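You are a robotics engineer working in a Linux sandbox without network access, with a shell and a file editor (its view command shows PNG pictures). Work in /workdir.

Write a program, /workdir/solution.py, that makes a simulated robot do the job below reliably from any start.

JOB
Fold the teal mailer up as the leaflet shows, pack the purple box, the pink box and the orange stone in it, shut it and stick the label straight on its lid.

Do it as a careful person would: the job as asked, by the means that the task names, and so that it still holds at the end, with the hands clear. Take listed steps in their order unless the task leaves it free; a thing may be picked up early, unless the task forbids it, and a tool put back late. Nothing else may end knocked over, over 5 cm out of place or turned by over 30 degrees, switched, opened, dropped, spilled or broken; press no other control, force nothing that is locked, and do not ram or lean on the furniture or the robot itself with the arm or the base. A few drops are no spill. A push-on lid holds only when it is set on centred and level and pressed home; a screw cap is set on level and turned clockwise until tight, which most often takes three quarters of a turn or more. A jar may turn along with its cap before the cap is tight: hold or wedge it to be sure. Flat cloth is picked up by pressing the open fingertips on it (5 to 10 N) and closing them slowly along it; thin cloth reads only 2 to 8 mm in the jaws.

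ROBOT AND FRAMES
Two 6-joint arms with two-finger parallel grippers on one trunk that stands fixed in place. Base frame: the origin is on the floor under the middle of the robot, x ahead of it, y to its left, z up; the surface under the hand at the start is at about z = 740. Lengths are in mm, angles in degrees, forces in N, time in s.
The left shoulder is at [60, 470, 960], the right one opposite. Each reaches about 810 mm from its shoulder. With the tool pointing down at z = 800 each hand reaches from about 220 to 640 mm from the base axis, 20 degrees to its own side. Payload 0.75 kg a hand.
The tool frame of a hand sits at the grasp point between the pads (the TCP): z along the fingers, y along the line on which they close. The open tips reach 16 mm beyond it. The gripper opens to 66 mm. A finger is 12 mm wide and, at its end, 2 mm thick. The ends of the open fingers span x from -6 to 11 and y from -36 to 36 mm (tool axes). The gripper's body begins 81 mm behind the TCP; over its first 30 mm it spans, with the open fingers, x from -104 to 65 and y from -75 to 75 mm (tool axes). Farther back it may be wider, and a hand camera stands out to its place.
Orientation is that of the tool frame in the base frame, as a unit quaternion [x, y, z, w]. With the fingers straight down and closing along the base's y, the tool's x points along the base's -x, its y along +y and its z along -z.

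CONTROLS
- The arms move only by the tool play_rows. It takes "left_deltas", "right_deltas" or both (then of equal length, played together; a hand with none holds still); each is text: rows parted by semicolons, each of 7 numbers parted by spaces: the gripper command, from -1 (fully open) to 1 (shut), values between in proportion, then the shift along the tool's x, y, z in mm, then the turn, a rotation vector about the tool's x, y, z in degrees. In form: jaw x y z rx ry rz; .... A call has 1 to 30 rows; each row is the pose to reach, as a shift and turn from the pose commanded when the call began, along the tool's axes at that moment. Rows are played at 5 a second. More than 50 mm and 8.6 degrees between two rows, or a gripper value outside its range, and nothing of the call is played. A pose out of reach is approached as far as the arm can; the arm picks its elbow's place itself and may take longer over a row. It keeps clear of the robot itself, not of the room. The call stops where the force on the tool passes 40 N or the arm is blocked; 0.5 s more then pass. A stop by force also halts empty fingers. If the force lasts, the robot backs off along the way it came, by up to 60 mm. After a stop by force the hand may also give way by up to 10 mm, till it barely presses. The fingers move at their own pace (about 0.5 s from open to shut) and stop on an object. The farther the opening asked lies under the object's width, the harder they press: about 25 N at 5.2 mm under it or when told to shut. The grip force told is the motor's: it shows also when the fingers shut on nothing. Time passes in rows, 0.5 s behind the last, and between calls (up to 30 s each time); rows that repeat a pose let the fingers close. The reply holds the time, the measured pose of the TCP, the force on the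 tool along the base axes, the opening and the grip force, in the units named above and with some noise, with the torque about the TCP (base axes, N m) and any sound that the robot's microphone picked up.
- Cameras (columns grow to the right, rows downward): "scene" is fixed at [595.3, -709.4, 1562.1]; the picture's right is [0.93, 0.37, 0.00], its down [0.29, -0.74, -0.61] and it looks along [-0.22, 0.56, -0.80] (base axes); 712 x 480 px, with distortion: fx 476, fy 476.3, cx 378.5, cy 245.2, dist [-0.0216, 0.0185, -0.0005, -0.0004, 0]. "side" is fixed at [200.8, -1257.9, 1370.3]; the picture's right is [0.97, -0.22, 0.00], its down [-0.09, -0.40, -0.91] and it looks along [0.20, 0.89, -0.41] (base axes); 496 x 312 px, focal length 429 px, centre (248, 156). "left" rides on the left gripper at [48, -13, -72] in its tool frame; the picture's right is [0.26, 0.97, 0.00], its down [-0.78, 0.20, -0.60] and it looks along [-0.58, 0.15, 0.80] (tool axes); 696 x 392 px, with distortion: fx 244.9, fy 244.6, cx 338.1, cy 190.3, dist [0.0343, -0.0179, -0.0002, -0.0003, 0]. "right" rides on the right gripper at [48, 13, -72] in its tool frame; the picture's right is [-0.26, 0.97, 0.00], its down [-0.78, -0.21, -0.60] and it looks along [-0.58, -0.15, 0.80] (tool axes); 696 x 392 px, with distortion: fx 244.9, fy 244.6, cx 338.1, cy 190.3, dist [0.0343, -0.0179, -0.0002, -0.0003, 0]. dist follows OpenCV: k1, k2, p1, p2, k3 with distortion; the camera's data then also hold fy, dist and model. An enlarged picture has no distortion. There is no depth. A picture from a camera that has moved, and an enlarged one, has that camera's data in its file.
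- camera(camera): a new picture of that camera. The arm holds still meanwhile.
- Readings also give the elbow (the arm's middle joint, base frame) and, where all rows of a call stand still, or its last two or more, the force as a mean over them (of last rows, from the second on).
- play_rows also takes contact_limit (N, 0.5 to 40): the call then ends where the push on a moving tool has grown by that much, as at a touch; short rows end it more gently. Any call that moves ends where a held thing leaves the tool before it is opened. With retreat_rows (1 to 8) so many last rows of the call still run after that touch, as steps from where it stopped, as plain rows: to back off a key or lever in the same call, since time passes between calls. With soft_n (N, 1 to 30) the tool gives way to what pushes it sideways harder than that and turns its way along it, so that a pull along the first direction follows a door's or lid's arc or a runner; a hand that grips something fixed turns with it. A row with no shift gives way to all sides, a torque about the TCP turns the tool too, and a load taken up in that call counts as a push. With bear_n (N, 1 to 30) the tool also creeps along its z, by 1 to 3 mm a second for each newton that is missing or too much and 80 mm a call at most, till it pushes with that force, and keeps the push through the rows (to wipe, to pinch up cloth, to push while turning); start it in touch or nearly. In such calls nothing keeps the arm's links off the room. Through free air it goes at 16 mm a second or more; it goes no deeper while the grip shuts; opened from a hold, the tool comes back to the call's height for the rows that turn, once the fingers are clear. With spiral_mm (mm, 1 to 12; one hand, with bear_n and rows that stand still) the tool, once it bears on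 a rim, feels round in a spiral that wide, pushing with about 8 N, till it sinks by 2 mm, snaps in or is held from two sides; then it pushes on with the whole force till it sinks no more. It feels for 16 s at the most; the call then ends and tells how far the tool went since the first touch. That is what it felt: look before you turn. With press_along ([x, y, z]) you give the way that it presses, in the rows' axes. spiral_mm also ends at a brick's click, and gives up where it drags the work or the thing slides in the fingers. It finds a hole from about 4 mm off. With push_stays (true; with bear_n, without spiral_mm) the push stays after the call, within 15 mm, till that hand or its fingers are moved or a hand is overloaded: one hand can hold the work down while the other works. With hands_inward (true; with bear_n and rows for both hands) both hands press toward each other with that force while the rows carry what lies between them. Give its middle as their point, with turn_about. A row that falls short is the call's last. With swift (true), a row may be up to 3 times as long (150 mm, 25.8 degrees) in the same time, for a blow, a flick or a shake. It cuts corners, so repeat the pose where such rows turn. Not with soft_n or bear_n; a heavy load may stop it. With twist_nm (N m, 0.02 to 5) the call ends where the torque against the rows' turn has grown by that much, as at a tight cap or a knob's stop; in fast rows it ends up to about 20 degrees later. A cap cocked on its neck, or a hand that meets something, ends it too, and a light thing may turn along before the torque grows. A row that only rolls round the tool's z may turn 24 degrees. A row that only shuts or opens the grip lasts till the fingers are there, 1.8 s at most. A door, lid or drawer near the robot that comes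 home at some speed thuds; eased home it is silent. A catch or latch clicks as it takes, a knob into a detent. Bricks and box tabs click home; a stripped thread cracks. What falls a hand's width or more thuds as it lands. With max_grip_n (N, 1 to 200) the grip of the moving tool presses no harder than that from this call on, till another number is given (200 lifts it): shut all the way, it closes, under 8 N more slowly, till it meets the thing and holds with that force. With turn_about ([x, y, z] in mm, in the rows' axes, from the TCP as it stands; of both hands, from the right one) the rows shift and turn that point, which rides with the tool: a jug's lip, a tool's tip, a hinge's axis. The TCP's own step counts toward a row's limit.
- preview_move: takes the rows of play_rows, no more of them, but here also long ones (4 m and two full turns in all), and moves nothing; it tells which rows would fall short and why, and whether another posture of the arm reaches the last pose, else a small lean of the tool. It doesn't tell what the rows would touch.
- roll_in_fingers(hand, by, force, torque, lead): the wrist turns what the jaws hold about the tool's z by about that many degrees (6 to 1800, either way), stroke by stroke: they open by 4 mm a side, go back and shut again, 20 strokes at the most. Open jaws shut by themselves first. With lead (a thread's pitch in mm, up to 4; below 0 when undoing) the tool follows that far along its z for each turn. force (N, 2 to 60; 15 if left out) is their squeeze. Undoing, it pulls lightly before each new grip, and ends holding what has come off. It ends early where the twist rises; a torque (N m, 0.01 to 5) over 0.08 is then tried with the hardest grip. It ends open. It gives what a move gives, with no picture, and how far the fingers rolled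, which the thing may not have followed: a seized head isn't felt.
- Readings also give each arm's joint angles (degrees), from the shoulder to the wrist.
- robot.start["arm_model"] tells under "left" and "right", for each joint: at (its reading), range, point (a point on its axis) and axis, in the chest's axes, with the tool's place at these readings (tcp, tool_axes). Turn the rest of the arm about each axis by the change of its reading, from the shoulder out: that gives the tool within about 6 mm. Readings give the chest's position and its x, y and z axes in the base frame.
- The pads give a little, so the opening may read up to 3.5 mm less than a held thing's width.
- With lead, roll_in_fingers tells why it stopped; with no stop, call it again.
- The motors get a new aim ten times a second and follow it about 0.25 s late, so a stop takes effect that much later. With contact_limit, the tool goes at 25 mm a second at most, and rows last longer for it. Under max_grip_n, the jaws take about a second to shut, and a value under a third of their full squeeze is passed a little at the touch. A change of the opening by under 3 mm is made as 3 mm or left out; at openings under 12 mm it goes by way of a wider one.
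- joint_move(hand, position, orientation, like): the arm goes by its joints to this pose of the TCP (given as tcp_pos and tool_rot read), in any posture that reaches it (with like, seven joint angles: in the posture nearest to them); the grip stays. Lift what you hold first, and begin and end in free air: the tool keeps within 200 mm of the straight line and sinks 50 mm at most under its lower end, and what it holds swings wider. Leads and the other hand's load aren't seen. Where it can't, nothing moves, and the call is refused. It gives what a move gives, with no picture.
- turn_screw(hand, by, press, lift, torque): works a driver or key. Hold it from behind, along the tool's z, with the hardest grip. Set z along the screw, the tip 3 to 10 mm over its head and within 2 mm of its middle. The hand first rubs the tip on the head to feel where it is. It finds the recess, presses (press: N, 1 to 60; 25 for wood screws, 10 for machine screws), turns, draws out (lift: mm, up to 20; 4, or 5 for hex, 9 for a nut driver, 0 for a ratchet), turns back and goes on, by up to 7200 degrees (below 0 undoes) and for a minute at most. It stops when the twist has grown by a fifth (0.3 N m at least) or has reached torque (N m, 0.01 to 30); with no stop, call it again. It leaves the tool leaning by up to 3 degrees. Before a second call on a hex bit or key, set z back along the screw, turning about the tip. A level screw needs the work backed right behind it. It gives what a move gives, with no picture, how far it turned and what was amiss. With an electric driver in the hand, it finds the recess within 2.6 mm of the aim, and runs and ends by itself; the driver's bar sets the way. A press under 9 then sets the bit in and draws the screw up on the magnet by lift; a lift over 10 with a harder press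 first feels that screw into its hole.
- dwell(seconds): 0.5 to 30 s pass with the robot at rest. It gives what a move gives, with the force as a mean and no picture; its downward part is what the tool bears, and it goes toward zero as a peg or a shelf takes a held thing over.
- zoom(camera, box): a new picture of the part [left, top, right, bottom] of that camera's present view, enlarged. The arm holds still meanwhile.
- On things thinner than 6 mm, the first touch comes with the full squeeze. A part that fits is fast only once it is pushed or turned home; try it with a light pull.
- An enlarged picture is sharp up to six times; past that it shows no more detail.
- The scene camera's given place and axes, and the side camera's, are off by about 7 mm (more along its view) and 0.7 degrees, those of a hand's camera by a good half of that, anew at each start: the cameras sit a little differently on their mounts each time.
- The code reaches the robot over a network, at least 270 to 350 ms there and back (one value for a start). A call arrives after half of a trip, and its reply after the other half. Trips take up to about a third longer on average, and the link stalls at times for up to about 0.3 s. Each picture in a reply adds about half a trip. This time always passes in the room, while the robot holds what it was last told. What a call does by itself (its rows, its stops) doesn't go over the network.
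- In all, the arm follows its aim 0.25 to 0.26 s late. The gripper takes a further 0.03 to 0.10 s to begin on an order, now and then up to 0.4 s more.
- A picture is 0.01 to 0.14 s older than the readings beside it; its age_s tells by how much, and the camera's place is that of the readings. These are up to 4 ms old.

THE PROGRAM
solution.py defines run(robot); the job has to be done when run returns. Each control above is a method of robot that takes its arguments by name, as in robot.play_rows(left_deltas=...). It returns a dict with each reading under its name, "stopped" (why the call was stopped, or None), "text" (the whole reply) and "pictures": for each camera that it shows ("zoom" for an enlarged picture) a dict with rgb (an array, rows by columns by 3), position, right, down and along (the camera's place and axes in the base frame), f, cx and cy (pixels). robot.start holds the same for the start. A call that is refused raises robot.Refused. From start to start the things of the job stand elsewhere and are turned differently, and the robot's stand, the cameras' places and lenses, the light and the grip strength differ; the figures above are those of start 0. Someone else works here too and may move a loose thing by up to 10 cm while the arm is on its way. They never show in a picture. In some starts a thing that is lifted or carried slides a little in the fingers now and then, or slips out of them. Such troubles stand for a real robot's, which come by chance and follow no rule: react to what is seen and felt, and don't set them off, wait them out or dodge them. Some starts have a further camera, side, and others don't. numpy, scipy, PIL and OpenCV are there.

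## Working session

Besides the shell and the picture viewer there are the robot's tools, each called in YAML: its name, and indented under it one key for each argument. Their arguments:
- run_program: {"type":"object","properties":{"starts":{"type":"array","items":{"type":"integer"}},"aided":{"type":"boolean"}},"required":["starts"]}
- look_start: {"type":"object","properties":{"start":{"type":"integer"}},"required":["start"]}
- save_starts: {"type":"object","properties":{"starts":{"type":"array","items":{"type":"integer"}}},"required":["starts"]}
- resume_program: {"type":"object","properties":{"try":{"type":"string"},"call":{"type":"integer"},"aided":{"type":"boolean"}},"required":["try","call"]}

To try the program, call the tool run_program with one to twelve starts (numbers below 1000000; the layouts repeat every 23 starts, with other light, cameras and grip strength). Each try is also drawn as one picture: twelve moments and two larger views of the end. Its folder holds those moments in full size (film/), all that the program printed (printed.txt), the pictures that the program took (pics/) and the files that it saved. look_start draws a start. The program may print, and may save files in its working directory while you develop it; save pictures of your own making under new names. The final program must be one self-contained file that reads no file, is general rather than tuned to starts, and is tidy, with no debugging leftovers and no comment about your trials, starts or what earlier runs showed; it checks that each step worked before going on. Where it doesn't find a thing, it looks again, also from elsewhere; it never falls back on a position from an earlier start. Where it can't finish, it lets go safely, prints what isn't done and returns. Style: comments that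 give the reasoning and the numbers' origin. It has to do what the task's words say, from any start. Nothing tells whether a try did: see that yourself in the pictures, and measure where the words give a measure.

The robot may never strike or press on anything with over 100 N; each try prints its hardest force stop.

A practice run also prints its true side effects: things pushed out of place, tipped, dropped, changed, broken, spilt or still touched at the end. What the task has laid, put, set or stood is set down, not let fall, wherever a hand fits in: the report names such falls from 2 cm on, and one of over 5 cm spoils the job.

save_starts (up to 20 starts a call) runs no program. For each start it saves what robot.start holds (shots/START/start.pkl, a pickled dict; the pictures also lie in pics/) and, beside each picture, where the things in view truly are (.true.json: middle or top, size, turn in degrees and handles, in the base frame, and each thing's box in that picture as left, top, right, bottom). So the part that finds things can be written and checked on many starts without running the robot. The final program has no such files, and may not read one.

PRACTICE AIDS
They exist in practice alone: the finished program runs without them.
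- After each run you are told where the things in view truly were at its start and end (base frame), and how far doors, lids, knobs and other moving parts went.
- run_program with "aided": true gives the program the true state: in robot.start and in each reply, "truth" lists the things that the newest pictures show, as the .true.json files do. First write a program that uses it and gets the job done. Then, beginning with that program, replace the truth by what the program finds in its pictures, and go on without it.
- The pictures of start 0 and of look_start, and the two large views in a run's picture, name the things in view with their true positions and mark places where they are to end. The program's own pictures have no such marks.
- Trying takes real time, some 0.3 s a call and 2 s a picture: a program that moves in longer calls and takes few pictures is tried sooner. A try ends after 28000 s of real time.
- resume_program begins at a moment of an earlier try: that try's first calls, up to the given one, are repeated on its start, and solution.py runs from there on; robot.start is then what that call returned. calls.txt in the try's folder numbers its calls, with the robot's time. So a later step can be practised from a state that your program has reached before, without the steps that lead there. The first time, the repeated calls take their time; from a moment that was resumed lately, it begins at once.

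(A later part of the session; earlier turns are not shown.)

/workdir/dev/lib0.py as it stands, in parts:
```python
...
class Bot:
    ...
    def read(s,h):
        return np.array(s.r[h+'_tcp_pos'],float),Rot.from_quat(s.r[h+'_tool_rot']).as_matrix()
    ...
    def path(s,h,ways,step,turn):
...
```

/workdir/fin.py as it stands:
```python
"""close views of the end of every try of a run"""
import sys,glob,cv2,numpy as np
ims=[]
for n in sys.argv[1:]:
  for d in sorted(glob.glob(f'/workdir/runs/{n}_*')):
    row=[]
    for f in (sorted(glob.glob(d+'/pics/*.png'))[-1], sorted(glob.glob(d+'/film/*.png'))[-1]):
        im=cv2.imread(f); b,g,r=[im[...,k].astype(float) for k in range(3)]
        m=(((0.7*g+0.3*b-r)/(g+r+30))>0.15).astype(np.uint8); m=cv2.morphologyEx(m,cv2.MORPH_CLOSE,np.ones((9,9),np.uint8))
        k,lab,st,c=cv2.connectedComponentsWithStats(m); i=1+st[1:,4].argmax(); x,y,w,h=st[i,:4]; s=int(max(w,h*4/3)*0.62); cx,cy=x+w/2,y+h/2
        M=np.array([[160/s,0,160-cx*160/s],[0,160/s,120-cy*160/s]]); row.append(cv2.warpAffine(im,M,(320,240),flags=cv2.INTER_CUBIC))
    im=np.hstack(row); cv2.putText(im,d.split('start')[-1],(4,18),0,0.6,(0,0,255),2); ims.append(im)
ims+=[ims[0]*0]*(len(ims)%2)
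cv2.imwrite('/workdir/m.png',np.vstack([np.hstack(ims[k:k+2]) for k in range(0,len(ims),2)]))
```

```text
truly, at the end (base frame, mm): teal mailer middle [392.0, 45.0, 741.0], turned -88.0 degrees; purple box middle [399.0, 39.0, 751.0], turned 92.0 degrees; teal mailer inside top [396.0, 45.0, 743.0], turned -88.0 degrees; pink box middle [400.0, 9.0, 767.0], turned -179.0 degrees; orange stone middle [400.0, 73.0, 768.0], turned 91.0 degrees; label middle [392.0, 25.0, 799.0], turned -90.0 degrees; label feeder middle [483.0, -300.0, 777.0], turned -100.0 degrees; teal mailer left wall top middle [390.0, 135.0, 799.0], turned to 90.7 degrees (shut 90.0, open 0.0); teal mailer left front ear middle [360.0, 134.0, 769.0], turned to 89.4 degrees (shut 90.0, open 0.0); teal mailer left outer wall middle [390.0, 138.0, 771.0], turned to 89.5 degrees (shut 90.0, open 0.0); teal mailer left lid wing middle [391.0, 127.0, 776.0], turned to 89.3 degrees (shut 90.0, open 0.0); teal mailer left inner wall middle [390.0, 131.0, 771.0], turned to 88.5 degrees (shut 90.0, open 0.0); teal mailer left back ear middle [419.0, 135.0, 769.0], turned to 89.5 degrees (shut 90.0, open 0.0); mailer leaflet middle [667.0, -377.0, 873.0], turned -90.0 degrees; teal mailer right wall top middle [395.0, -46.0, 799.0], turned to 91.2 degrees (shut 90.0, open 0.0); teal mailer lid middle [393.0, 45.0, 797.0], turned to 91.5 degrees (shut 90.0, open 0.0)
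truly, parts that move: teal mailer left outer wall turns from 90 (shut) to 0 (open) degrees: -0 at the start, -0 to 90.4 on the way, 89.5 at the end; teal mailer left wall top turns from 90 (shut) to 0 (open) degrees: 0 at the start, -0.8 to 98.5 on the way, 90.7 at the end; teal mailer left back ear turns from 90 (shut) to 0 (open) degrees: 0 at the start, 0 to 169.8 on the way, 89.5 at the end; teal mailer left front ear turns from 90 (shut) to 0 (open) degrees: -0 at the start, -0 to 172 on the way, 89.4 at the end; teal mailer left inner wall turns from 90 (shut) to 0 (open) degrees: 0 at the start, -0.7 to 109.7 on the way, 88.5 at the end; teal mailer back wall turns from 90 (shut) to 0 (open) degrees: -0 at the start, -0.1 to 91.3 on the way, 91.1 at the end; teal mailer front wall turns from 90 (shut) to 0 (open) degrees: -0 at the start, -0 to 125.5 on the way, 89.3 at the end; teal mailer left lid wing turns from 90 (shut) to 0 (open) degrees: 0 at the start, 0 to 170.4 on the way, 89.3 at the end
While folding the back ear R: the right arm stopped short: stopped in row 3 (right hand): the held thing left the tool; the commanded pose is now the measured one.
While folding the front: the front has not stayed up.
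The mailer is folded, packed, shut and labelled.

start 149: the program ran to its end; ended at 1724 s after 595 calls; force stops 1, the hardest at 47 N; side effects: none; picture: runs/187_start149/film.png
truly, at the start (base frame, mm): teal mailer middle [446.0, 136.0, 741.0], turned 117.0 degrees; purple box middle [401.0, 390.0, 748.0], turned 118.0 degrees; teal mailer inside top [442.0, 134.0, 743.0], turned 117.0 degrees; pink box middle [369.0, -229.0, 748.0], turned 36.0 degrees; orange stone middle [436.0, -375.0, 749.0], turned -9.0 degrees; label middle [542.0, -172.0, 815.0], turned -80.0 degrees; teal mailer left lid wing middle [347.0, -29.0, 741.0], turned to 0.0 degrees (shut 90.0, open 0.0); teal mailer left back ear middle [425.0, -1.0, 741.0], turned to 0.0 degrees (shut 90.0, open 0.0); teal mailer right back ear middle [324.0, 201.0, 741.0], turned to 0.0 degrees (shut 90.0, open 0.0); teal mailer right lid wing middle [255.0, 156.0, 741.0], turned to 0.0 degrees (shut 90.0, open 0.0); teal mailer back wall middle [373.0, 99.0, 741.0], turned to -0.0 degrees (shut 90.0, open 0.0); teal mailer tuck flap middle [233.0, 29.0, 741.0], turned to -0.0 degrees (shut 90.0, open 0.0); teal mailer lid middle [301.0, 64.0, 741.0], turned to -0.0 degrees (shut 90.0, open 0.0); teal mailer right outer wall middle [391.0, 245.0, 741.0], turned to -0.0 degrees (shut 90.0, open 0.0); teal mailer right wall top middle [377.0, 274.0, 741.0], turned to 0.0 degrees (shut 90.0, open 0.0); teal mailer right inner wall middle [362.0, 303.0, 741.0], turned to 0.0 degrees (shut 90.0, open 0.0)
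truly, at the end (base frame, mm): teal mailer middle [382.0, 34.0, 741.0], turned -90.0 degrees; purple box middle [389.0, 31.0, 751.0], turned 90.0 degrees; teal mailer inside top [386.0, 34.0, 743.0], turned -90.0 degrees; pink box middle [391.0, -2.0, 767.0], turned 179.0 degrees; orange stone middle [388.0, 62.0, 768.0], turned -90.0 degrees; label middle [381.0, 13.0, 799.0], turned -91.0 degrees; teal mailer left wall top middle [382.0, 124.0, 800.0], turned to 90.4 degrees (shut 90.0, open 0.0); teal mailer left front ear middle [352.0, 124.0, 769.0], turned to 89.4 degrees (shut 90.0, open 0.0); teal mailer left outer wall middle [382.0, 128.0, 771.0], turned to 89.5 degrees (shut 90.0, open 0.0); teal mailer left inner wall middle [382.0, 120.0, 771.0], turned to 88.9 degrees (shut 90.0, open 0.0); teal mailer left lid wing middle [383.0, 116.0, 776.0], turned to 89.6 degrees (shut 90.0, open 0.0); teal mailer left back ear middle [411.0, 124.0, 769.0], turned to 89.5 degrees (shut 90.0, open 0.0); teal mailer right wall top middle [382.0, -56.0, 799.0], turned to 94.0 degrees (shut 90.0, open 0.0); teal mailer right front ear middle [352.0, -56.0, 769.0], turned to 89.5 degrees (shut 90.0, open 0.0); teal mailer right outer wall middle [382.0, -59.0, 771.0], turned to 89.5 degrees (shut 90.0, open 0.0); teal mailer right inner wall middle [382.0, -52.0, 771.0], turned to 85.2 degrees (shut 90.0, open 0.0)
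truly, parts that move: teal mailer left lid wing turns from 90 (shut) to 0 (open) degrees: 0 at the start, 0 to 171.3 on the way, 89.6 at the end; teal mailer left back ear turns from 90 (shut) to 0 (open) degrees: 0 at the start, 0 to 172 on the way, 89.5 at the end; teal mailer right back ear turns from 90 (shut) to 0 (open) degrees: 0 at the start, 0 to 170.8 on the way, 89.5 at the end; teal mailer right lid wing turns from 90 (shut) to 0 (open) degrees: 0 at the start, 0 to 172 on the way, 90.1 at the end; teal mailer back wall turns from 90 (shut) to 0 (open) degrees: -0 at the start, -0 to 92.6 on the way, 91.1 at the end; teal mailer tuck flap turns from 90 (shut) to 0 (open) degrees: -0 at the start, -0 to 118 on the way, 88.1 at the end; teal mailer lid turns from 90 (shut) to 0 (open) degrees: -0 at the start, -1.5 to 91.5 on the way, 91.5 at the end; teal mailer right outer wall turns from 90 (shut) to 0 (open) degrees: -0 at the start, -0 to 90.4 on the way, 89.5 at the end
While folding up a first ear: the left arm stopped short: stopped in row 1 (left hand): the force on the tool passed its limit at 47 N (the readings are from after the stop); the commanded pose is now the measured one.
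While folding the front: the front has not stayed up.
The mailer is folded, packed, shut and labelled.

start 150: the program ran to its end; ended at 1715 s after 604 calls; force stops 0; side effects: none; picture: runs/187_start150/film.png
truly, at the start (base frame, mm): teal mailer middle [325.0, -34.0, 741.0], turned -79.0 degrees; purple box middle [369.0, 262.0, 748.0], turned 164.0 degrees; teal mailer inside top [329.0, -33.0, 743.0], turned -79.0 degrees; pink box middle [334.0, -389.0, 748.0], turned -89.0 degrees; orange stone middle [340.0, -503.0, 749.0], turned -156.0 degrees; label middle [474.0, -346.0, 815.0], turned -102.0 degrees; teal mailer back wall middle [405.0, -18.0, 741.0], turned to -0.0 degrees (shut 90.0, open 0.0); teal mailer left outer wall middle [302.0, 87.0, 741.0], turned to -0.0 degrees (shut 90.0, open 0.0); teal mailer left back ear middle [383.0, 92.0, 741.0], turned to 0.0 degrees (shut 90.0, open 0.0); teal mailer front wall middle [245.0, -49.0, 741.0], turned to -0.0 degrees (shut 90.0, open 0.0); teal mailer left wall top middle [296.0, 119.0, 741.0], turned to 0.0 degrees (shut 90.0, open 0.0); teal mailer lid middle [484.0, -3.0, 741.0], turned to -0.0 degrees (shut 90.0, open 0.0); teal mailer left front ear middle [225.0, 62.0, 741.0], turned to -0.0 degrees (shut 90.0, open 0.0); teal mailer right back ear middle [425.0, -129.0, 741.0], turned to 0.0 degrees (shut 90.0, open 0.0); teal mailer right outer wall middle [348.0, -154.0, 741.0], turned to -0.0 degrees (shut 90.0, open 0.0); label feeder middle [510.0, -354.0, 777.0], turned -102.0 degrees
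truly, at the end (base frame, mm): teal mailer middle [386.0, 7.0, 741.0], turned -88.0 degrees; purple box middle [393.0, 6.0, 751.0], turned 95.0 degrees; teal mailer inside top [390.0, 7.0, 743.0], turned -88.0 degrees; pink box middle [393.0, -28.0, 767.0], turned -179.0 degrees; orange stone middle [393.0, 37.0, 768.0], turned 91.0 degrees; label middle [384.0, -15.0, 799.0], turned -87.0 degrees; label feeder middle [510.0, -354.0, 777.0], turned -102.0 degrees; teal mailer left wall top middle [382.0, 97.0, 799.0], turned to 90.6 degrees (shut 90.0, open 0.0); teal mailer right wall top middle [389.0, -83.0, 800.0], turned to 88.1 degrees (shut 90.0, open 0.0); teal mailer left front ear middle [353.0, 96.0, 769.0], turned to 89.4 degrees (shut 90.0, open 0.0); teal mailer left outer wall middle [382.0, 101.0, 771.0], turned to 89.5 degrees (shut 90.0, open 0.0); teal mailer right front ear middle [359.0, -84.0, 769.0], turned to 89.4 degrees (shut 90.0, open 0.0); teal mailer left inner wall middle [382.0, 93.0, 771.0], turned to 88.7 degrees (shut 90.0, open 0.0); teal mailer left lid wing middle [384.0, 89.0, 776.0], turned to 89.4 degrees (shut 90.0, open 0.0); teal mailer right outer wall middle [389.0, -86.0, 771.0], turned to 89.5 degrees (shut 90.0, open 0.0); teal mailer left back ear middle [411.0, 98.0, 769.0], turned to 89.5 degrees (shut 90.0, open 0.0)
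truly, parts that move: teal mailer back wall turns from 90 (shut) to 0 (open) degrees: -0 at the start, -0.1 to 91.3 on the way, 91.1 at the end; teal mailer left outer wall turns from 90 (shut) to 0 (open) degrees: -0 at the start, -0 to 90.4 on the way, 89.5 at the end; teal mailer left back ear turns from 90 (shut) to 0 (open) degrees: 0 at the start, 0 to 166.8 on the way, 89.5 at the end; teal mailer front wall turns from 90 (shut) to 0 (open) degrees: -0 at the start, -0 to 123.3 on the way, 89.3 at the end; teal mailer left wall top turns from 90 (shut) to 0 (open) degrees: 0 at the start, 0 to 98.9 on the way, 90.6 at the end; teal mailer lid turns from 90 (shut) to 0 (open) degrees: -0 at the start, -2.3 to 91.5 on the way, 91.5 at the end; teal mailer left front ear turns from 90 (shut) to 0 (open) degrees: -0 at the start, -0 to 172 on the way, 89.4 at the end; teal mailer right back ear turns from 90 (shut) to 0 (open) degrees: 0 at the start, 0 to 169.3 on the way, 89.5 at the end
While folding the front: the front has not stayed up.
While packing the purple box: the purple box does not lie where it should.
The mailer is folded, packed, shut and labelled.

start 151: the program ran to its end; ended at 1614 s after 541 calls; force stops 0; side effects: none; picture: runs/187_start151/film.png
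truly, at the start (base frame, mm): teal mailer middle [348.0, 19.0, 741.0], turned -62.0 degrees; purple box middle [394.0, 367.0, 748.0], turned 179.0 degrees; teal mailer inside top [352.0, 21.0, 743.0], turned -62.0 degrees; pink box middle [472.0, -389.0, 748.0], turned 47.0 degrees; orange stone middle [338.0, -230.0, 749.0], turned -71.0 degrees; label middle [494.0, -239.0, 815.0], turned -88.0 degrees; teal mailer left outer wall middle [291.0, 128.0, 741.0], turned to -0.0 degrees (shut 90.0, open 0.0); teal mailer left back ear middle [366.0, 157.0, 741.0], turned to 0.0 degrees (shut 90.0, open 0.0); teal mailer right front ear middle [331.0, -118.0, 741.0], turned to -0.0 degrees (shut 90.0, open 0.0); teal mailer left wall top middle [275.0, 156.0, 741.0], turned to 0.0 degrees (shut 90.0, open 0.0); teal mailer back wall middle [420.0, 58.0, 741.0], turned to -0.0 degrees (shut 90.0, open 0.0); teal mailer left inner wall middle [260.0, 184.0, 741.0], turned to 0.0 degrees (shut 90.0, open 0.0); teal mailer left front ear middle [224.0, 81.0, 741.0], turned to -0.0 degrees (shut 90.0, open 0.0); teal mailer right wall top middle [421.0, -117.0, 741.0], turned to 0.0 degrees (shut 90.0, open 0.0); teal mailer right outer wall middle [406.0, -89.0, 741.0], turned to -0.0 degrees (shut 90.0, open 0.0); teal mailer left lid wing middle [443.0, 187.0, 741.0], turned to 0.0 degrees (shut 90.0, open 0.0)
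truly, at the end (base frame, mm): teal mailer middle [367.0, 72.0, 741.0], turned -81.0 degrees; purple box middle [620.0, 380.0, 748.0], turned 180.0 degrees; teal mailer inside top [371.0, 73.0, 743.0], turned -81.0 degrees; pink box middle [472.0, -389.0, 748.0], turned 47.0 degrees; orange stone middle [342.0, -342.0, 749.0], turned 0.0 degrees; label middle [494.0, -239.0, 815.0], turned -88.0 degrees; teal mailer left inner wall middle [341.0, 240.0, 794.0], turned to 1.0 degrees (shut 90.0, open 0.0); teal mailer left wall top middle [345.0, 215.0, 776.0], turned to 0.9 degrees (shut 90.0, open 0.0); teal mailer left lid wing middle [475.0, 193.0, 823.0], turned to 1.2 degrees (shut 90.0, open 0.0); teal mailer left outer wall middle [349.0, 188.0, 758.0], turned to 33.7 degrees (shut 90.0, open 0.0); teal mailer left front ear middle [311.0, 154.0, 776.0], turned to 91.1 degrees (shut 90.0, open 0.0); teal mailer left back ear middle [407.0, 169.0, 777.0], turned to 89.5 degrees (shut 90.0, open 0.0); label feeder middle [531.0, -237.0, 777.0], turned -88.0 degrees; teal mailer right inner wall middle [396.0, -110.0, 764.0], turned to 0.3 degrees (shut 90.0, open 0.0); teal mailer tuck flap middle [542.0, 100.0, 878.0], turned to 0.1 degrees (shut 90.0, open 0.0); teal mailer lid middle [492.0, 92.0, 822.0], turned to 0.0 degrees (shut 90.0, open 0.0)
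truly, parts that move: teal mailer left outer wall turns from 90 (shut) to 0 (open) degrees: -0 at the start, -0 to 76 on the way, 33.7 at the end; teal mailer left back ear turns from 90 (shut) to 0 (open) degrees: 0 at the start, 0 to 171.9 on the way, 89.5 at the end; teal mailer right front ear turns from 90 (shut) to 0 (open) degrees: -0 at the start, -0 to 171.3 on the way, 89 at the end; teal mailer left wall top turns from 90 (shut) to 0 (open) degrees: 0 at the start, 0 to 7.7 on the way, 0.9 at the end; teal mailer back wall turns from 90 (shut) to 0 (open) degrees: -0 at the start, -0.1 to 92.6 on the way, 47.6 at the end; teal mailer left inner wall turns from 90 (shut) to 0 (open) degrees: 0 at the start, 0 to 6.9 on the way, 1 at the end; teal mailer left front ear turns from 90 (shut) to 0 (open) degrees: -0 at the start, -0 to 172 on the way, 91.1 at the end; teal mailer right wall top turns from 90 (shut) to 0 (open) degrees: 0 at the start, -0.9 to 7.8 on the way, 0.1 at the end
While raising the walls and rolling the sides: the right side has not closed over the ears.
While raising the walls and rolling the sides: the right side has not closed over the ears.
While raising the walls and rolling the sides: the right side has not closed over the ears.
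While raising the walls and rolling the sides: the right side has not closed over the ears.
While raising the walls and rolling the sides: the right side has not closed over the ears.
While raising the walls and rolling the sides: the right side has not closed over the ears.
While raising the walls and rolling the sides: the right side has not closed over the ears.
While raising the walls and rolling the sides: the right side has not closed over the ears.
Not done: raising the walls and rolling the sides; placing the tray; packing the purple box; packing the pink box; packing the orange stone; placing the packed tray; folding the lid's right wing; folding the lid's left wing; folding the flap; shutting the lid; laying the label on the lid; pressing the label on.

start 152: the program ran to its end; ended at 1793 s after 631 calls; force stops 0; side effects: none; picture: runs/187_start152/film.png
truly, at the start (base frame, mm): teal mailer middle [290.0, 113.0, 741.0], turned -97.0 degrees; purple box middle [358.0, 374.0, 748.0], turned 8.0 degrees; teal mailer inside top [294.0, 112.0, 743.0], turned -97.0 degrees; pink box middle [250.0, -313.0, 748.0], turned 132.0 degrees; orange stone middle [405.0, -95.0, 749.0], turned 164.0 degrees; label middle [346.0, -230.0, 815.0], turned -98.0 degrees; teal mailer left back ear middle [383.0, 216.0, 741.0], turned to 0.0 degrees (shut 90.0, open 0.0); teal mailer left outer wall middle [304.0, 234.0, 741.0], turned to -0.0 degrees (shut 90.0, open 0.0); teal mailer left wall top middle [308.0, 267.0, 741.0], turned to 0.0 degrees (shut 90.0, open 0.0); teal mailer left inner wall middle [312.0, 298.0, 741.0], turned to 0.0 degrees (shut 90.0, open 0.0); teal mailer back wall middle [371.0, 103.0, 741.0], turned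 to -0.0 degrees (shut 90.0, open 0.0); teal mailer left lid wing middle [463.0, 197.0, 741.0], turned to 0.0 degrees (shut 90.0, open 0.0); teal mailer right inner wall middle [269.0, -73.0, 741.0], turned to 0.0 degrees (shut 90.0, open 0.0); label feeder middle [382.0, -235.0, 777.0], turned -98.0 degrees; teal mailer right wall top middle [272.0, -41.0, 741.0], turned to 0.0 degrees (shut 90.0, open 0.0); teal mailer left front ear middle [224.0, 234.0, 741.0], turned to -0.0 degrees (shut 90.0, open 0.0)
truly, at the end (base frame, mm): teal mailer middle [396.0, 10.0, 741.0], turned -87.0 degrees; purple box middle [405.0, 2.0, 751.0], turned -87.0 degrees; teal mailer inside top [399.0, 11.0, 743.0], turned -87.0 degrees; pink box middle [404.0, -29.0, 767.0], turned 1.0 degrees; orange stone middle [403.0, 36.0, 768.0], turned -86.0 degrees; label middle [396.0, -12.0, 799.0], turned -89.0 degrees; label feeder middle [382.0, -235.0, 777.0], turned -98.0 degrees; teal mailer left wall top middle [390.0, 100.0, 800.0], turned to 90.1 degrees (shut 90.0, open 0.0); teal mailer right wall top middle [401.0, -80.0, 800.0], turned to 88.9 degrees (shut 90.0, open 0.0); mailer leaflet middle [622.0, -228.0, 873.0], turned -91.0 degrees; teal mailer left front ear middle [361.0, 99.0, 769.0], turned to 89.4 degrees (shut 90.0, open 0.0); teal mailer left outer wall middle [390.0, 104.0, 771.0], turned to 89.5 degrees (shut 90.0, open 0.0); teal mailer left inner wall middle [391.0, 97.0, 771.0], turned to 89.1 degrees (shut 90.0, open 0.0); teal mailer left lid wing middle [392.0, 93.0, 776.0], turned to 89.3 degrees (shut 90.0, open 0.0); teal mailer right front ear middle [371.0, -81.0, 769.0], turned to 89.4 degrees (shut 90.0, open 0.0); teal mailer right outer wall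 middle [401.0, -83.0, 771.0], turned to 89.5 degrees (shut 90.0, open 0.0)
truly, parts that move: teal mailer left back ear turns from 90 (shut) to 0 (open) degrees: 0 at the start, 0 to 169.6 on the way, 89.5 at the end; teal mailer left outer wall turns from 90 (shut) to 0 (open) degrees: -0 at the start, -0 to 90.4 on the way, 89.5 at the end; teal mailer left wall top turns from 90 (shut) to 0 (open) degrees: 0 at the start, 0 to 99.1 on the way, 90.1 at the end; teal mailer left inner wall turns from 90 (shut) to 0 (open) degrees: 0 at the start, 0 to 108.1 on the way, 89.1 at the end; teal mailer back wall turns from 90 (shut) to 0 (open) degrees: -0 at the start, -5.8 to 92.6 on the way, 91.1 at the end; teal mailer left lid wing turns from 90 (shut) to 0 (open) degrees: 0 at the start, 0 to 171.3 on the way, 89.3 at the end; teal mailer right inner wall turns from 90 (shut) to 0 (open) degrees: 0 at the start, 0 to 109.2 on the way, 90.4 at the end; teal mailer right wall top turns from 90 (shut) to 0 (open) degrees: 0 at the start, 0 to 95.4 on the way, 88.9 at the end
While folding the back ear R: the back ear R has not stayed up.
While folding the front: the front has not stayed up.
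The mailer is folded, packed, shut and labelled.

start 153: the program ran to its end; ended at 1835 s after 639 calls; force stops 0; side effects: none; picture: runs/187_start153/film.png
truly, at the start (base frame, mm): teal mailer middle [362.0, 60.0, 741.0], turned -66.0 degrees; purple box middle [357.0, 343.0, 748.0], turned 98.0 degrees; teal mailer inside top [366.0, 61.0, 743.0], turned -66.0 degrees; pink box middle [302.0, -375.0, 748.0], turned -5.0 degrees; orange stone middle [325.0, -241.0, 749.0], turned -36.0 degrees; label middle [490.0, -303.0, 815.0], turned -64.0 degrees; teal mailer front wall middle [288.0, 26.0, 741.0], turned to -0.0 degrees (shut 90.0, open 0.0); teal mailer left outer wall middle [312.0, 171.0, 741.0], turned to -0.0 degrees (shut 90.0, open 0.0); teal mailer back wall middle [437.0, 93.0, 741.0], turned to -0.0 degrees (shut 90.0, open 0.0); teal mailer left front ear middle [243.0, 129.0, 741.0], turned to -0.0 degrees (shut 90.0, open 0.0); teal mailer left back ear middle [389.0, 195.0, 741.0], turned to 0.0 degrees (shut 90.0, open 0.0); teal mailer left wall top middle [299.0, 201.0, 741.0], turned to 0.0 degrees (shut 90.0, open 0.0); teal mailer right front ear middle [336.0, -76.0, 741.0], turned to -0.0 degrees (shut 90.0, open 0.0); teal mailer right outer wall middle [413.0, -52.0, 741.0], turned to -0.0 degrees (shut 90.0, open 0.0); teal mailer left inner wall middle [285.0, 230.0, 741.0], turned to 0.0 degrees (shut 90.0, open 0.0); teal mailer right back ear middle [482.0, -10.0, 741.0], turned to 0.0 degrees (shut 90.0, open 0.0)
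truly, at the end (base frame, mm): teal mailer middle [387.0, -2.0, 741.0], turned -92.0 degrees; purple box middle [393.0, -5.0, 751.0], turned 86.0 degrees; teal mailer inside top [391.0, -2.0, 743.0], turned -92.0 degrees; pink box middle [393.0, -40.0, 767.0], turned 176.0 degrees; orange stone middle [395.0, 25.0, 768.0], turned 92.0 degrees; label middle [385.0, -23.0, 799.0], turned -93.0 degrees; label feeder middle [524.0, -287.0, 777.0], turned -64.0 degrees; teal mailer left wall top middle [391.0, 88.0, 799.0], turned to 93.0 degrees (shut 90.0, open 0.0); teal mailer right wall top middle [383.0, -92.0, 800.0], turned to 87.1 degrees (shut 90.0, open 0.0); teal mailer left front ear middle [361.0, 89.0, 769.0], turned to 89.5 degrees (shut 90.0, open 0.0); teal mailer left outer wall middle [391.0, 92.0, 771.0], turned to 89.5 degrees (shut 90.0, open 0.0); teal mailer right front ear middle [353.0, -91.0, 769.0], turned to 89.4 degrees (shut 90.0, open 0.0); teal mailer right outer wall middle [383.0, -95.0, 771.0], turned to 89.5 degrees (shut 90.0, open 0.0); teal mailer left inner wall middle [390.0, 84.0, 771.0], turned to 86.3 degrees (shut 90.0, open 0.0); teal mailer left lid wing middle [391.0, 80.0, 776.0], turned to 90.2 degrees (shut 90.0, open 0.0); teal mailer right inner wall middle [383.0, -88.0, 771.0], turned to 92.2 degrees (shut 90.0, open 0.0)
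truly, parts that move: teal mailer front wall turns from 90 (shut) to 0 (open) degrees: -0 at the start, -0 to 131.7 on the way, 89.3 at the end; teal mailer left outer wall turns from 90 (shut) to 0 (open) degrees: -0 at the start, -0 to 90.4 on the way, 89.5 at the end; teal mailer back wall turns from 90 (shut) to 0 (open) degrees: -0 at the start, -0.2 to 92.6 on the way, 91.1 at the end; teal mailer left front ear turns from 90 (shut) to 0 (open) degrees: -0 at the start, -0 to 172 on the way, 89.5 at the end; teal mailer left back ear turns from 90 (shut) to 0 (open) degrees: 0 at the start, 0 to 171.5 on the way, 89.5 at the end; teal mailer left wall top turns from 90 (shut) to 0 (open) degrees: 0 at the start, -1.5 to 99.1 on the way, 93 at the end; teal mailer right front ear turns from 90 (shut) to 0 (open) degrees: -0 at the start, -0 to 170.1 on the way, 89.4 at the end; teal mailer right outer wall turns from 90 (shut) to 0 (open) degrees: -0 at the start, -1.8 to 90.4 on the way, 89.5 at the end
While packing the purple box: the purple box has slipped out of the jaws.
The mailer is folded, packed, shut and labelled.

start 154: the program ran to its end; ended at 1641 s after 581 calls; force stops 0; side effects: none; picture: runs/187_start154/film.png
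truly, at the start (base frame, mm): teal mailer middle [411.0, 126.0, 741.0], turned -68.0 degrees; purple box middle [503.0, 397.0, 748.0], turned -157.0 degrees; teal mailer inside top [415.0, 128.0, 743.0], turned -68.0 degrees; pink box middle [421.0, -117.0, 748.0], turned -25.0 degrees; orange stone middle [579.0, -117.0, 749.0], turned 106.0 degrees; label middle [515.0, -282.0, 815.0], turned -84.0 degrees; teal mailer right front ear middle [380.0, -9.0, 741.0], turned to -0.0 degrees (shut 90.0, open 0.0); teal mailer right inner wall middle [482.0, -46.0, 741.0], turned to 0.0 degrees (shut 90.0, open 0.0); teal mailer right wall top middle [470.0, -17.0, 741.0], turned to 0.0 degrees (shut 90.0, open 0.0); teal mailer left outer wall middle [364.0, 240.0, 741.0], turned to -0.0 degrees (shut 90.0, open 0.0); teal mailer left wall top middle [352.0, 269.0, 741.0], turned to 0.0 degrees (shut 90.0, open 0.0); teal mailer left back ear middle [442.0, 261.0, 741.0], turned to 0.0 degrees (shut 90.0, open 0.0); label feeder middle [552.0, -278.0, 777.0], turned -84.0 degrees; teal mailer right outer wall middle [458.0, 13.0, 741.0], turned to -0.0 degrees (shut 90.0, open 0.0); teal mailer left inner wall middle [340.0, 299.0, 741.0], turned to 0.0 degrees (shut 90.0, open 0.0); teal mailer left front ear middle [294.0, 200.0, 741.0], turned to -0.0 degrees (shut 90.0, open 0.0)
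truly, at the end (base frame, mm): teal mailer middle [382.0, 37.0, 741.0], turned -94.0 degrees; purple box middle [390.0, 29.0, 751.0], turned 87.0 degrees; teal mailer inside top [386.0, 36.0, 743.0], turned -94.0 degrees; pink box middle [386.0, -2.0, 767.0], turned -4.0 degrees; label middle [380.0, 16.0, 799.0], turned -95.0 degrees; teal mailer left wall top middle [388.0, 127.0, 799.0], turned to 90.9 degrees (shut 90.0, open 0.0); teal mailer left front ear middle [358.0, 129.0, 769.0], turned to 89.4 degrees (shut 90.0, open 0.0); teal mailer left outer wall middle [388.0, 130.0, 771.0], turned to 89.5 degrees (shut 90.0, open 0.0); teal mailer left inner wall middle [388.0, 123.0, 771.0], turned to 88.4 degrees (shut 90.0, open 0.0); label feeder middle [552.0, -278.0, 777.0], turned -84.0 degrees; teal mailer left lid wing middle [388.0, 118.0, 776.0], turned to 90.3 degrees (shut 90.0, open 0.0); teal mailer left back ear middle [417.0, 125.0, 769.0], turned to 89.5 degrees (shut 90.0, open 0.0); teal mailer right wall top middle [377.0, -53.0, 799.0], turned to 92.9 degrees (shut 90.0, open 0.0); teal mailer lid middle [383.0, 37.0, 797.0], turned to 91.5 degrees (shut 90.0, open 0.0); teal mailer right outer wall middle [376.0, -57.0, 771.0], turned to 89.5 degrees (shut 90.0, open 0.0); teal mailer right front ear middle [347.0, -51.0, 769.0], turned to 89.4 degrees (shut 90.0, open 0.0)
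truly, parts that move: teal mailer right front ear turns from 90 (shut) to 0 (open) degrees: -0 at the start, -1.3 to 170.1 on the way, 89.4 at the end; teal mailer right inner wall turns from 90 (shut) to 0 (open) degrees: 0 at the start, 0 to 104.6 on the way, 86.4 at the end; teal mailer right wall top turns from 90 (shut) to 0 (open) degrees: 0 at the start, 0 to 99.2 on the way, 92.9 at the end; teal mailer left outer wall turns from 90 (shut) to 0 (open) degrees: -0 at the start, -0 to 90.4 on the way, 89.5 at the end; teal mailer left wall top turns from 90 (shut) to 0 (open) degrees: 0 at the start, -0.4 to 99 on the way, 90.9 at the end; teal mailer left back ear turns from 90 (shut) to 0 (open) degrees: 0 at the start, 0 to 171.1 on the way, 89.5 at the end; teal mailer right outer wall turns from 90 (shut) to 0 (open) degrees: -0 at the start, -0.7 to 90.4 on the way, 89.5 at the end; teal mailer left inner wall turns from 90 (shut) to 0 (open) degrees: 0 at the start, -0.4 to 109.9 on the way, 88.4 at the end
The mailer is folded, packed, shut and labelled.
```

```bash
cd /workdir && cmp solution.py cand_187.py && echo same && timeout 120 python3 fin.py 187; ls runs/187_start151; tail -30 runs/187_start151/printed.txt; wc solution.py
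```

```text
same
calls.txt
film
film.png
pics
printed.txt
solution.py
While raising the walls and rolling the sides: the right side has not closed over the ears.
While raising the walls and rolling the sides: the right side has not closed over the ears.
While raising the walls and rolling the sides: the right side has not closed over the ears.
While raising the walls and rolling the sides: the right side has not closed over the ears.
While raising the walls and rolling the sides: the right side has not closed over the ears.
While raising the walls and rolling the sides: the right side has not closed over the ears.
While raising the walls and rolling the sides: the right side has not closed over the ears.
While raising the walls and rolling the sides: the right side has not closed over the ears.
Not done: raising the walls and rolling the sides; placing the tray; packing the purple box; packing the pink box; packing the orange stone; placing the packed tray; folding the lid's right wing; folding the lid's left wing; folding the flap; shutting the lid; laying the label on the lid; pressing the label on.
  2754  19540 148832 solution.py
```

View /workdir/m.png

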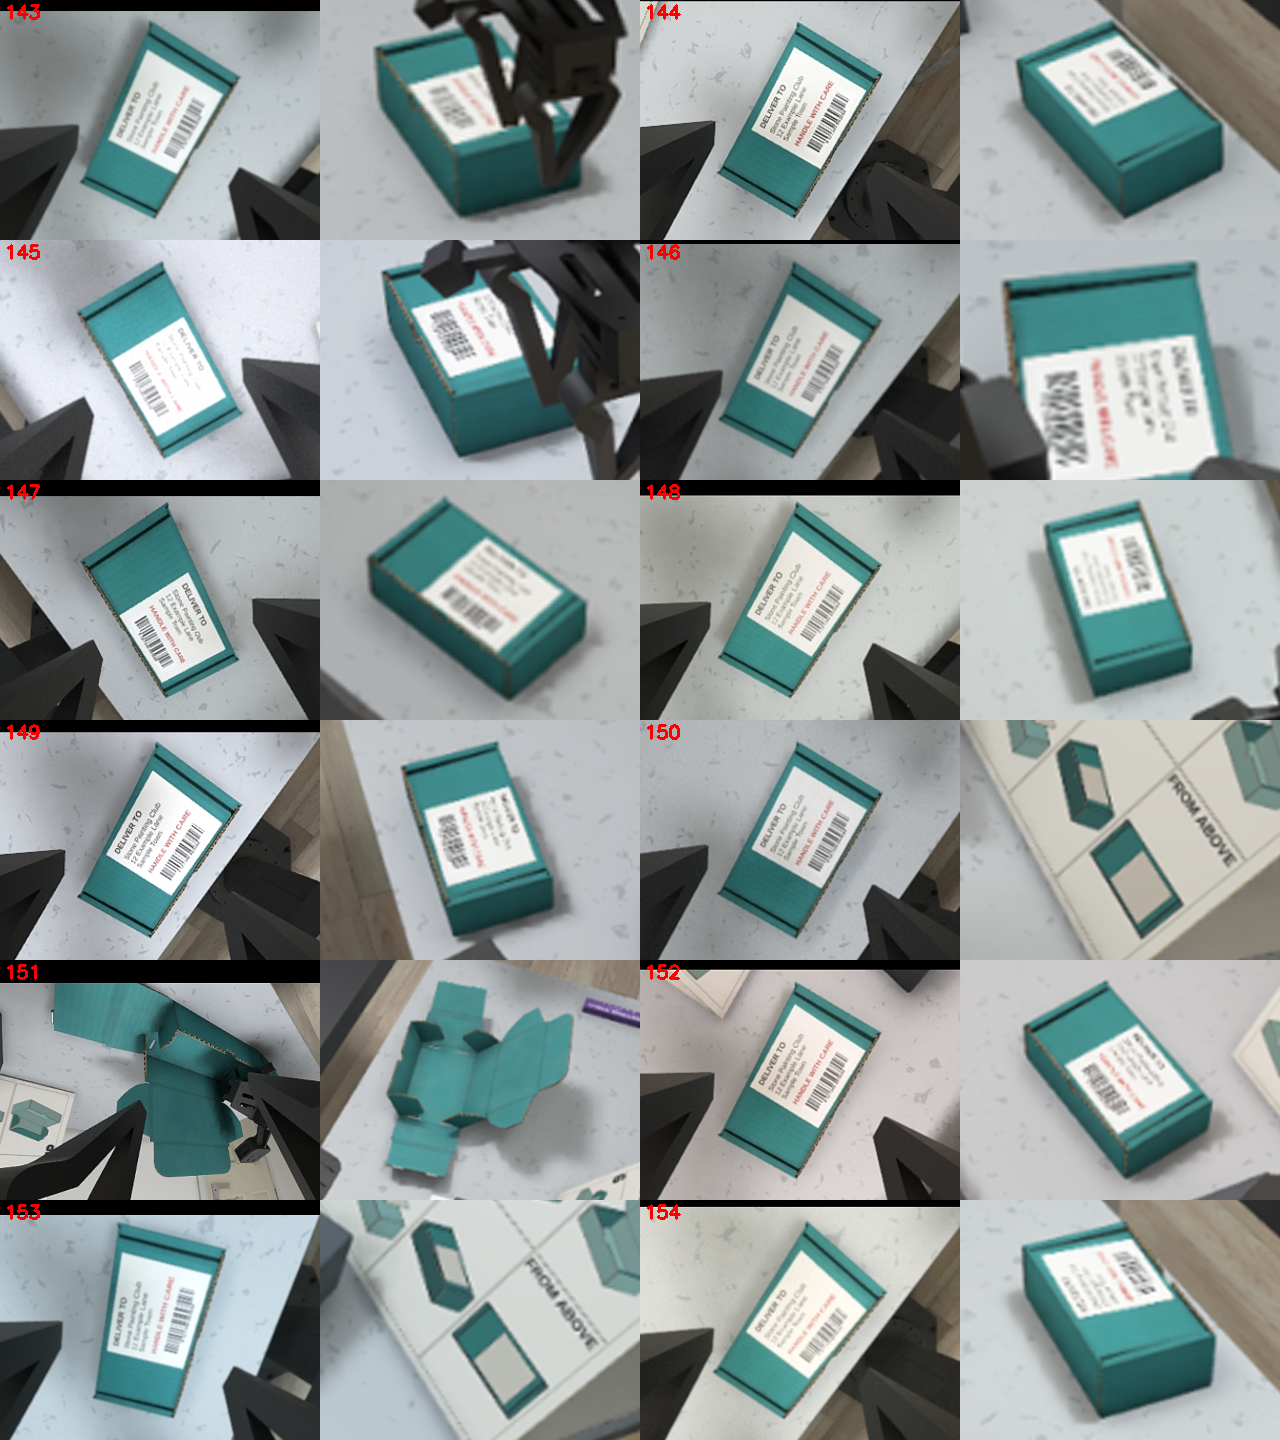

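View /workdir/runs/187_start151/film.png

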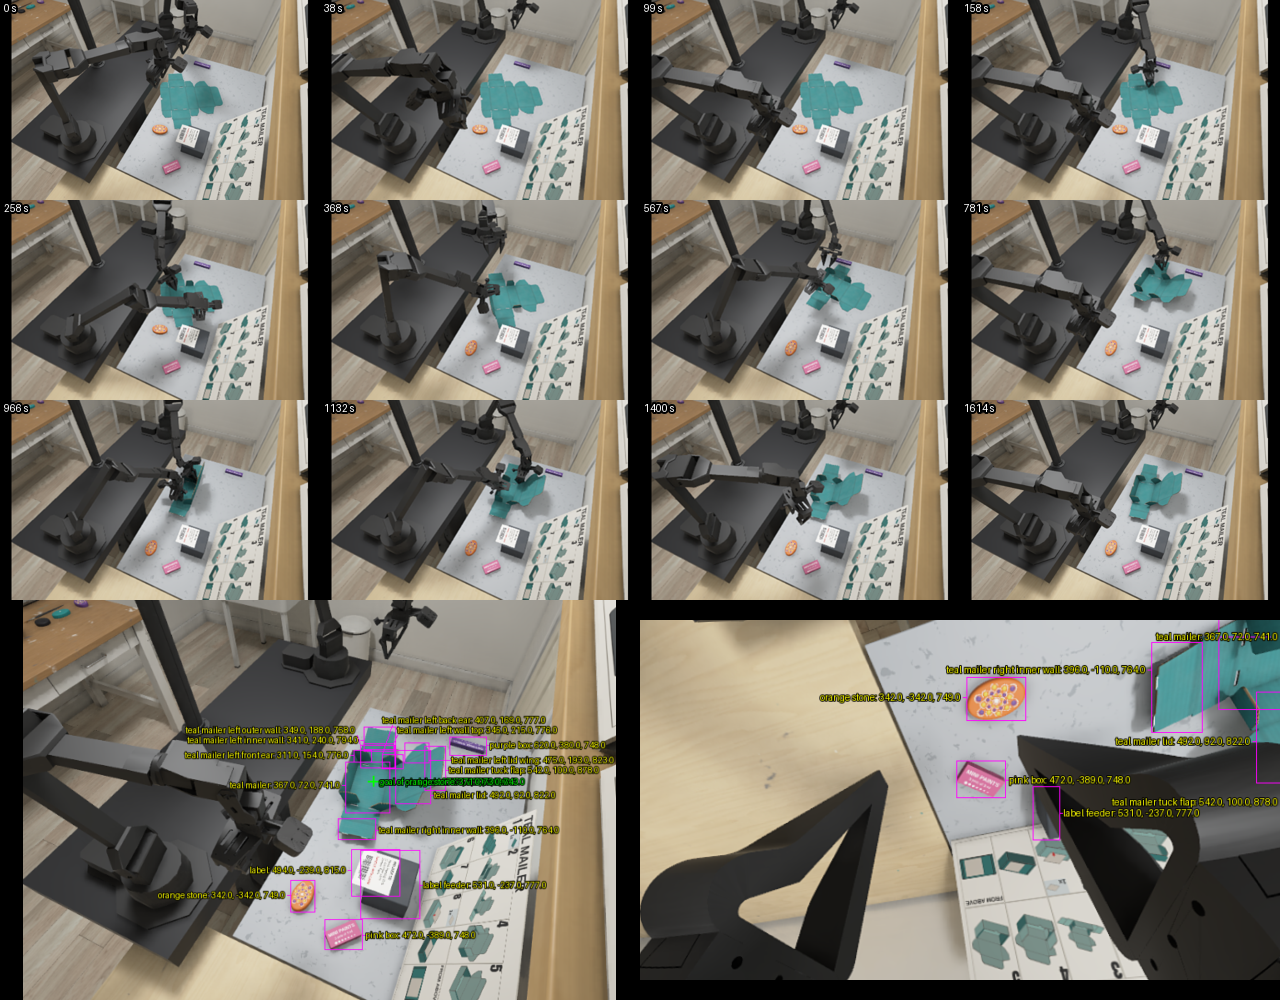

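```bash
cd /workdir && grep -nE "open\(|imwrite|imread|pickle|truth|np\.save|np\.load|DEBUG|TODO|start [0-9]|trial" solution.py | head -20; echo ---; grep -nE "^(import|from) " solution.py; echo ---; python3 -m pyflakes solution.py 2>&1 | head; python3 -c "import ast;ast.parse(open('solution.py').read());print('parses')"; echo ---; grep -n "has not closed over the ears" -B32 solution.py | tail -70; ls runs/187_start151/pics | tail -40
```

```text
---
15:import itertools
16:import re
17:from functools import partial
19:import cv2
20:import numpy as np
21:from scipy.optimize import differential_evolution, least_squares
22:from scipy.spatial import ConvexHull
23:from scipy.spatial.transform import Rotation
---
python3.13: No module named pyflakes
parses
---
2242-        self.go(side, [arm.pushing(s, -min(2 + 1.2 * k, 13) * UP) for k, s in enumerate(arc)], turn=4, free=False)
2243-        self.go(side, [arm.pushing(last, -10 * UP)] * 2, turn=2, free=False)
2244-        self.let_go(other_side(side))
2245-        self.mailer = self.mailer.folded({"back": 88, "front": 86})
2246-        for _ in range(4):
2247-            self.locate("back", "front", sides=[other_side(side)])
2248-            back, front = self.mailer.angles["back"], self.mailer.angles["front"]
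2249-            if back + front < 163:       # the front wall has missed its prop; seen end on, it is read to about 5 degrees
2250-                break
2251-            if 85 < back < 90:
2252-                return
2253-            goal = self.mailer.folded({"back": 87, "front": back + front - 87})
2254-            self.go(side, [carried(arm.aim(), "back", self.mailer, goal)] * 2, turn=2, free=False)
2255-            self.mailer = goal
2256-        raise Trouble("the walls do not stay upright")
2257-
2258-    def on_wall(self, side, ways):
2259-        """Stations on this hand's side wall, while the other hand stays where it is."""
2260-        return self.plan_wall(self.mailer, side, ways, [self.station(other_side(side))])[1]
2261-
2262-    def latch(self, side, stations):
2263-        """Lead the fingers round a side, and rock its tabs into their slots."""
2264-        arm = self.arms[side]
2265-        self.travel(side, stations[0])
2266-        self.go(side, stations[1:2], step=15)
2267-        self.go(side, stations[2:-4], step=7, free=False)
2268-        for _ in range(3):
2269-            for station in stations[-4:-1]:
2270-                self.go(side, [arm.pushing(station, -6 * UP)] * 4, turn=3, free=False, max_grip_n=200)
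2271-            if arm.opening < 11:         # three cards thick; more, and the tabs still jam on the floor
2272-                break
2273-        if not 6 < arm.opening < 24:
2274:            raise Trouble(f"the {side} side has not closed over the ears")
372_right.json
372_right.png
389_right.json
389_right.png
404_left.json
404_left.png
406_right.json
406_right.png
422_right.json
422_right.png
437_left.json
437_left.png
439_right.json
439_right.png
456_right.json
456_right.png
471_left.json
471_left.png
473_right.json
473_right.png
489_right.json
489_right.png
504_left.json
504_left.png
506_right.json
506_right.png
523_right.json
523_right.png
538_left.json
538_left.png
540_right.json
540_right.png
556_right.json
556_right.png
571_left.json
571_left.png
573_right.json
573_right.png
590_right.json
590_right.png
```

```bash
cd /workdir && for s in $(seq 143 154); do echo "== $s"; cat runs/187_start$s/printed.txt | sort | uniq -c | cut -c1-200; done
```

```text
== 143
      1 The mailer is folded, packed, shut and labelled.
      1 While packing the pink box: the right arm stopped short: stopped in row 4 (right hand): the held thing left the tool; the commanded pose is now the measured one.
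== 144
      1 The mailer is folded, packed, shut and labelled.
      1 While folding the front: the front has not stayed up.
== 145
      1 The mailer is folded, packed, shut and labelled.
== 146
      1 The mailer is folded, packed, shut and labelled.
== 147
      1 The mailer is folded, packed, shut and labelled.
== 148
      1 The mailer is folded, packed, shut and labelled.
      1 While folding the back ear R: the right arm stopped short: stopped in row 3 (right hand): the held thing left the tool; the commanded pose is now the measured one.
      1 While folding the front: the front has not stayed up.
== 149
      1 The mailer is folded, packed, shut and labelled.
      1 While folding the front: the front has not stayed up.
      1 While folding up a first ear: the left arm stopped short: stopped in row 1 (left hand): the force on the tool passed its limit at 47 N (the readings are from after the stop); the commanded pos
== 150
      1 The mailer is folded, packed, shut and labelled.
      1 While folding the front: the front has not stayed up.
      1 While packing the purple box: the purple box does not lie where it should.
== 151
      1 Not done: raising the walls and rolling the sides; placing the tray; packing the purple box; packing the pink box; packing the orange stone; placing the packed tray; folding the lid's right wi
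      8 While raising the walls and rolling the sides: the right side has not closed over the ears.
== 152
      1 The mailer is folded, packed, shut and labelled.
      1 While folding the back ear R: the back ear R has not stayed up.
      1 While folding the front: the front has not stayed up.
== 153
      1 The mailer is folded, packed, shut and labelled.
      1 While packing the purple box: the purple box has slipped out of the jaws.
== 154
      1 The mailer is folded, packed, shut and labelled.
```

```bash
cd /workdir && ls runs/187_start151/pics/*.png | tail -48 | xargs -n1 basename | tr '\n' ' '; echo; sed -n '330,375p' runs/187_start151/calls.txt | cut -c1-220; python3 - <<'E'
import glob,cv2,numpy as np,os
fs=sorted(glob.glob('runs/187_start151/pics/*.png'))
fs=[f for f in fs if 300<=int(os.path.basename(f).split('_')[0])<=440][:12]
ims=[]
for f in fs:
    im=cv2.resize(cv2.imread(f),(522,294)); cv2.putText(im,os.path.basename(f),(5,20),0,0.7,(0,0,255),2); ims.append(im)
while len(ims)%3: ims.append(np.zeros_like(ims[0]))
cv2.imwrite('m151.png',np.vstack([np.hstack(ims[i:i+3]) for i in range(0,len(ims),3)]))
E
```

```text
132_right.png 136_right.png 138_right.png 146_right.png 172_left.png 174_right.png 178_left.png 180_left.png 199_left.png 201_right.png 217_left.png 219_right.png 230_left.png 232_right.png 248_left.png 250_right.png 253_left.png 255_left.png 284_left.png 287_right.png 306_left.png 308_right.png 325_left.png 327_right.png 337_left.png 339_right.png 355_right.png 370_left.png 372_right.png 389_right.png 404_left.png 406_right.png 422_right.png 437_left.png 439_right.png 456_right.png 471_left.png 473_right.png 489_right.png 504_left.png 506_right.png 523_right.png 538_left.png 540_right.png 556_right.png 571_left.png 573_right.png 590_right.png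 
330 925.5 s play_rows
331 927.0 s play_rows
332 928.7 s play_rows
333 930.6 s play_rows
334 936.1 s play_rows
335 937.8 s play_rows
336 940.2 s play_rows
337 943.6 s play_rows
338 944.0 s camera
339 950.5 s play_rows
340 952.1 s play_rows
341 959.0 s play_rows
342 964.1 s play_rows
343 965.8 s play_rows
344 967.6 s play_rows
345 969.9 s play_rows
346 973.2 s play_rows
347 976.3 s play_rows
348 980.6 s play_rows
349 987.5 s play_rows
350 991.6 s play_rows
351 995.4 s play_rows
352 995.8 s camera
353 1000.4 s play_rows
354 1000.8 s camera
355 1010.1 s play_rows
356 1014.9 s play_rows
357 1019.7 s play_rows
358 1021.4 s play_rows
359 1023.3 s play_rows
360 1025.2 s play_rows
361 1027.5 s play_rows
362 1029.0 s play_rows
363 1030.7 s play_rows
364 1032.6 s play_rows
365 1037.7 s play_rows
366 1039.3 s play_rows
367 1041.9 s play_rows
368 1045.3 s play_rows
369 1045.7 s camera
370 1052.0 s play_rows
371 1053.7 s play_rows
372 1060.7 s play_rows
373 1065.6 s play_rows
374 1067.2 s play_rows
375 1069.1 s play_rows
```

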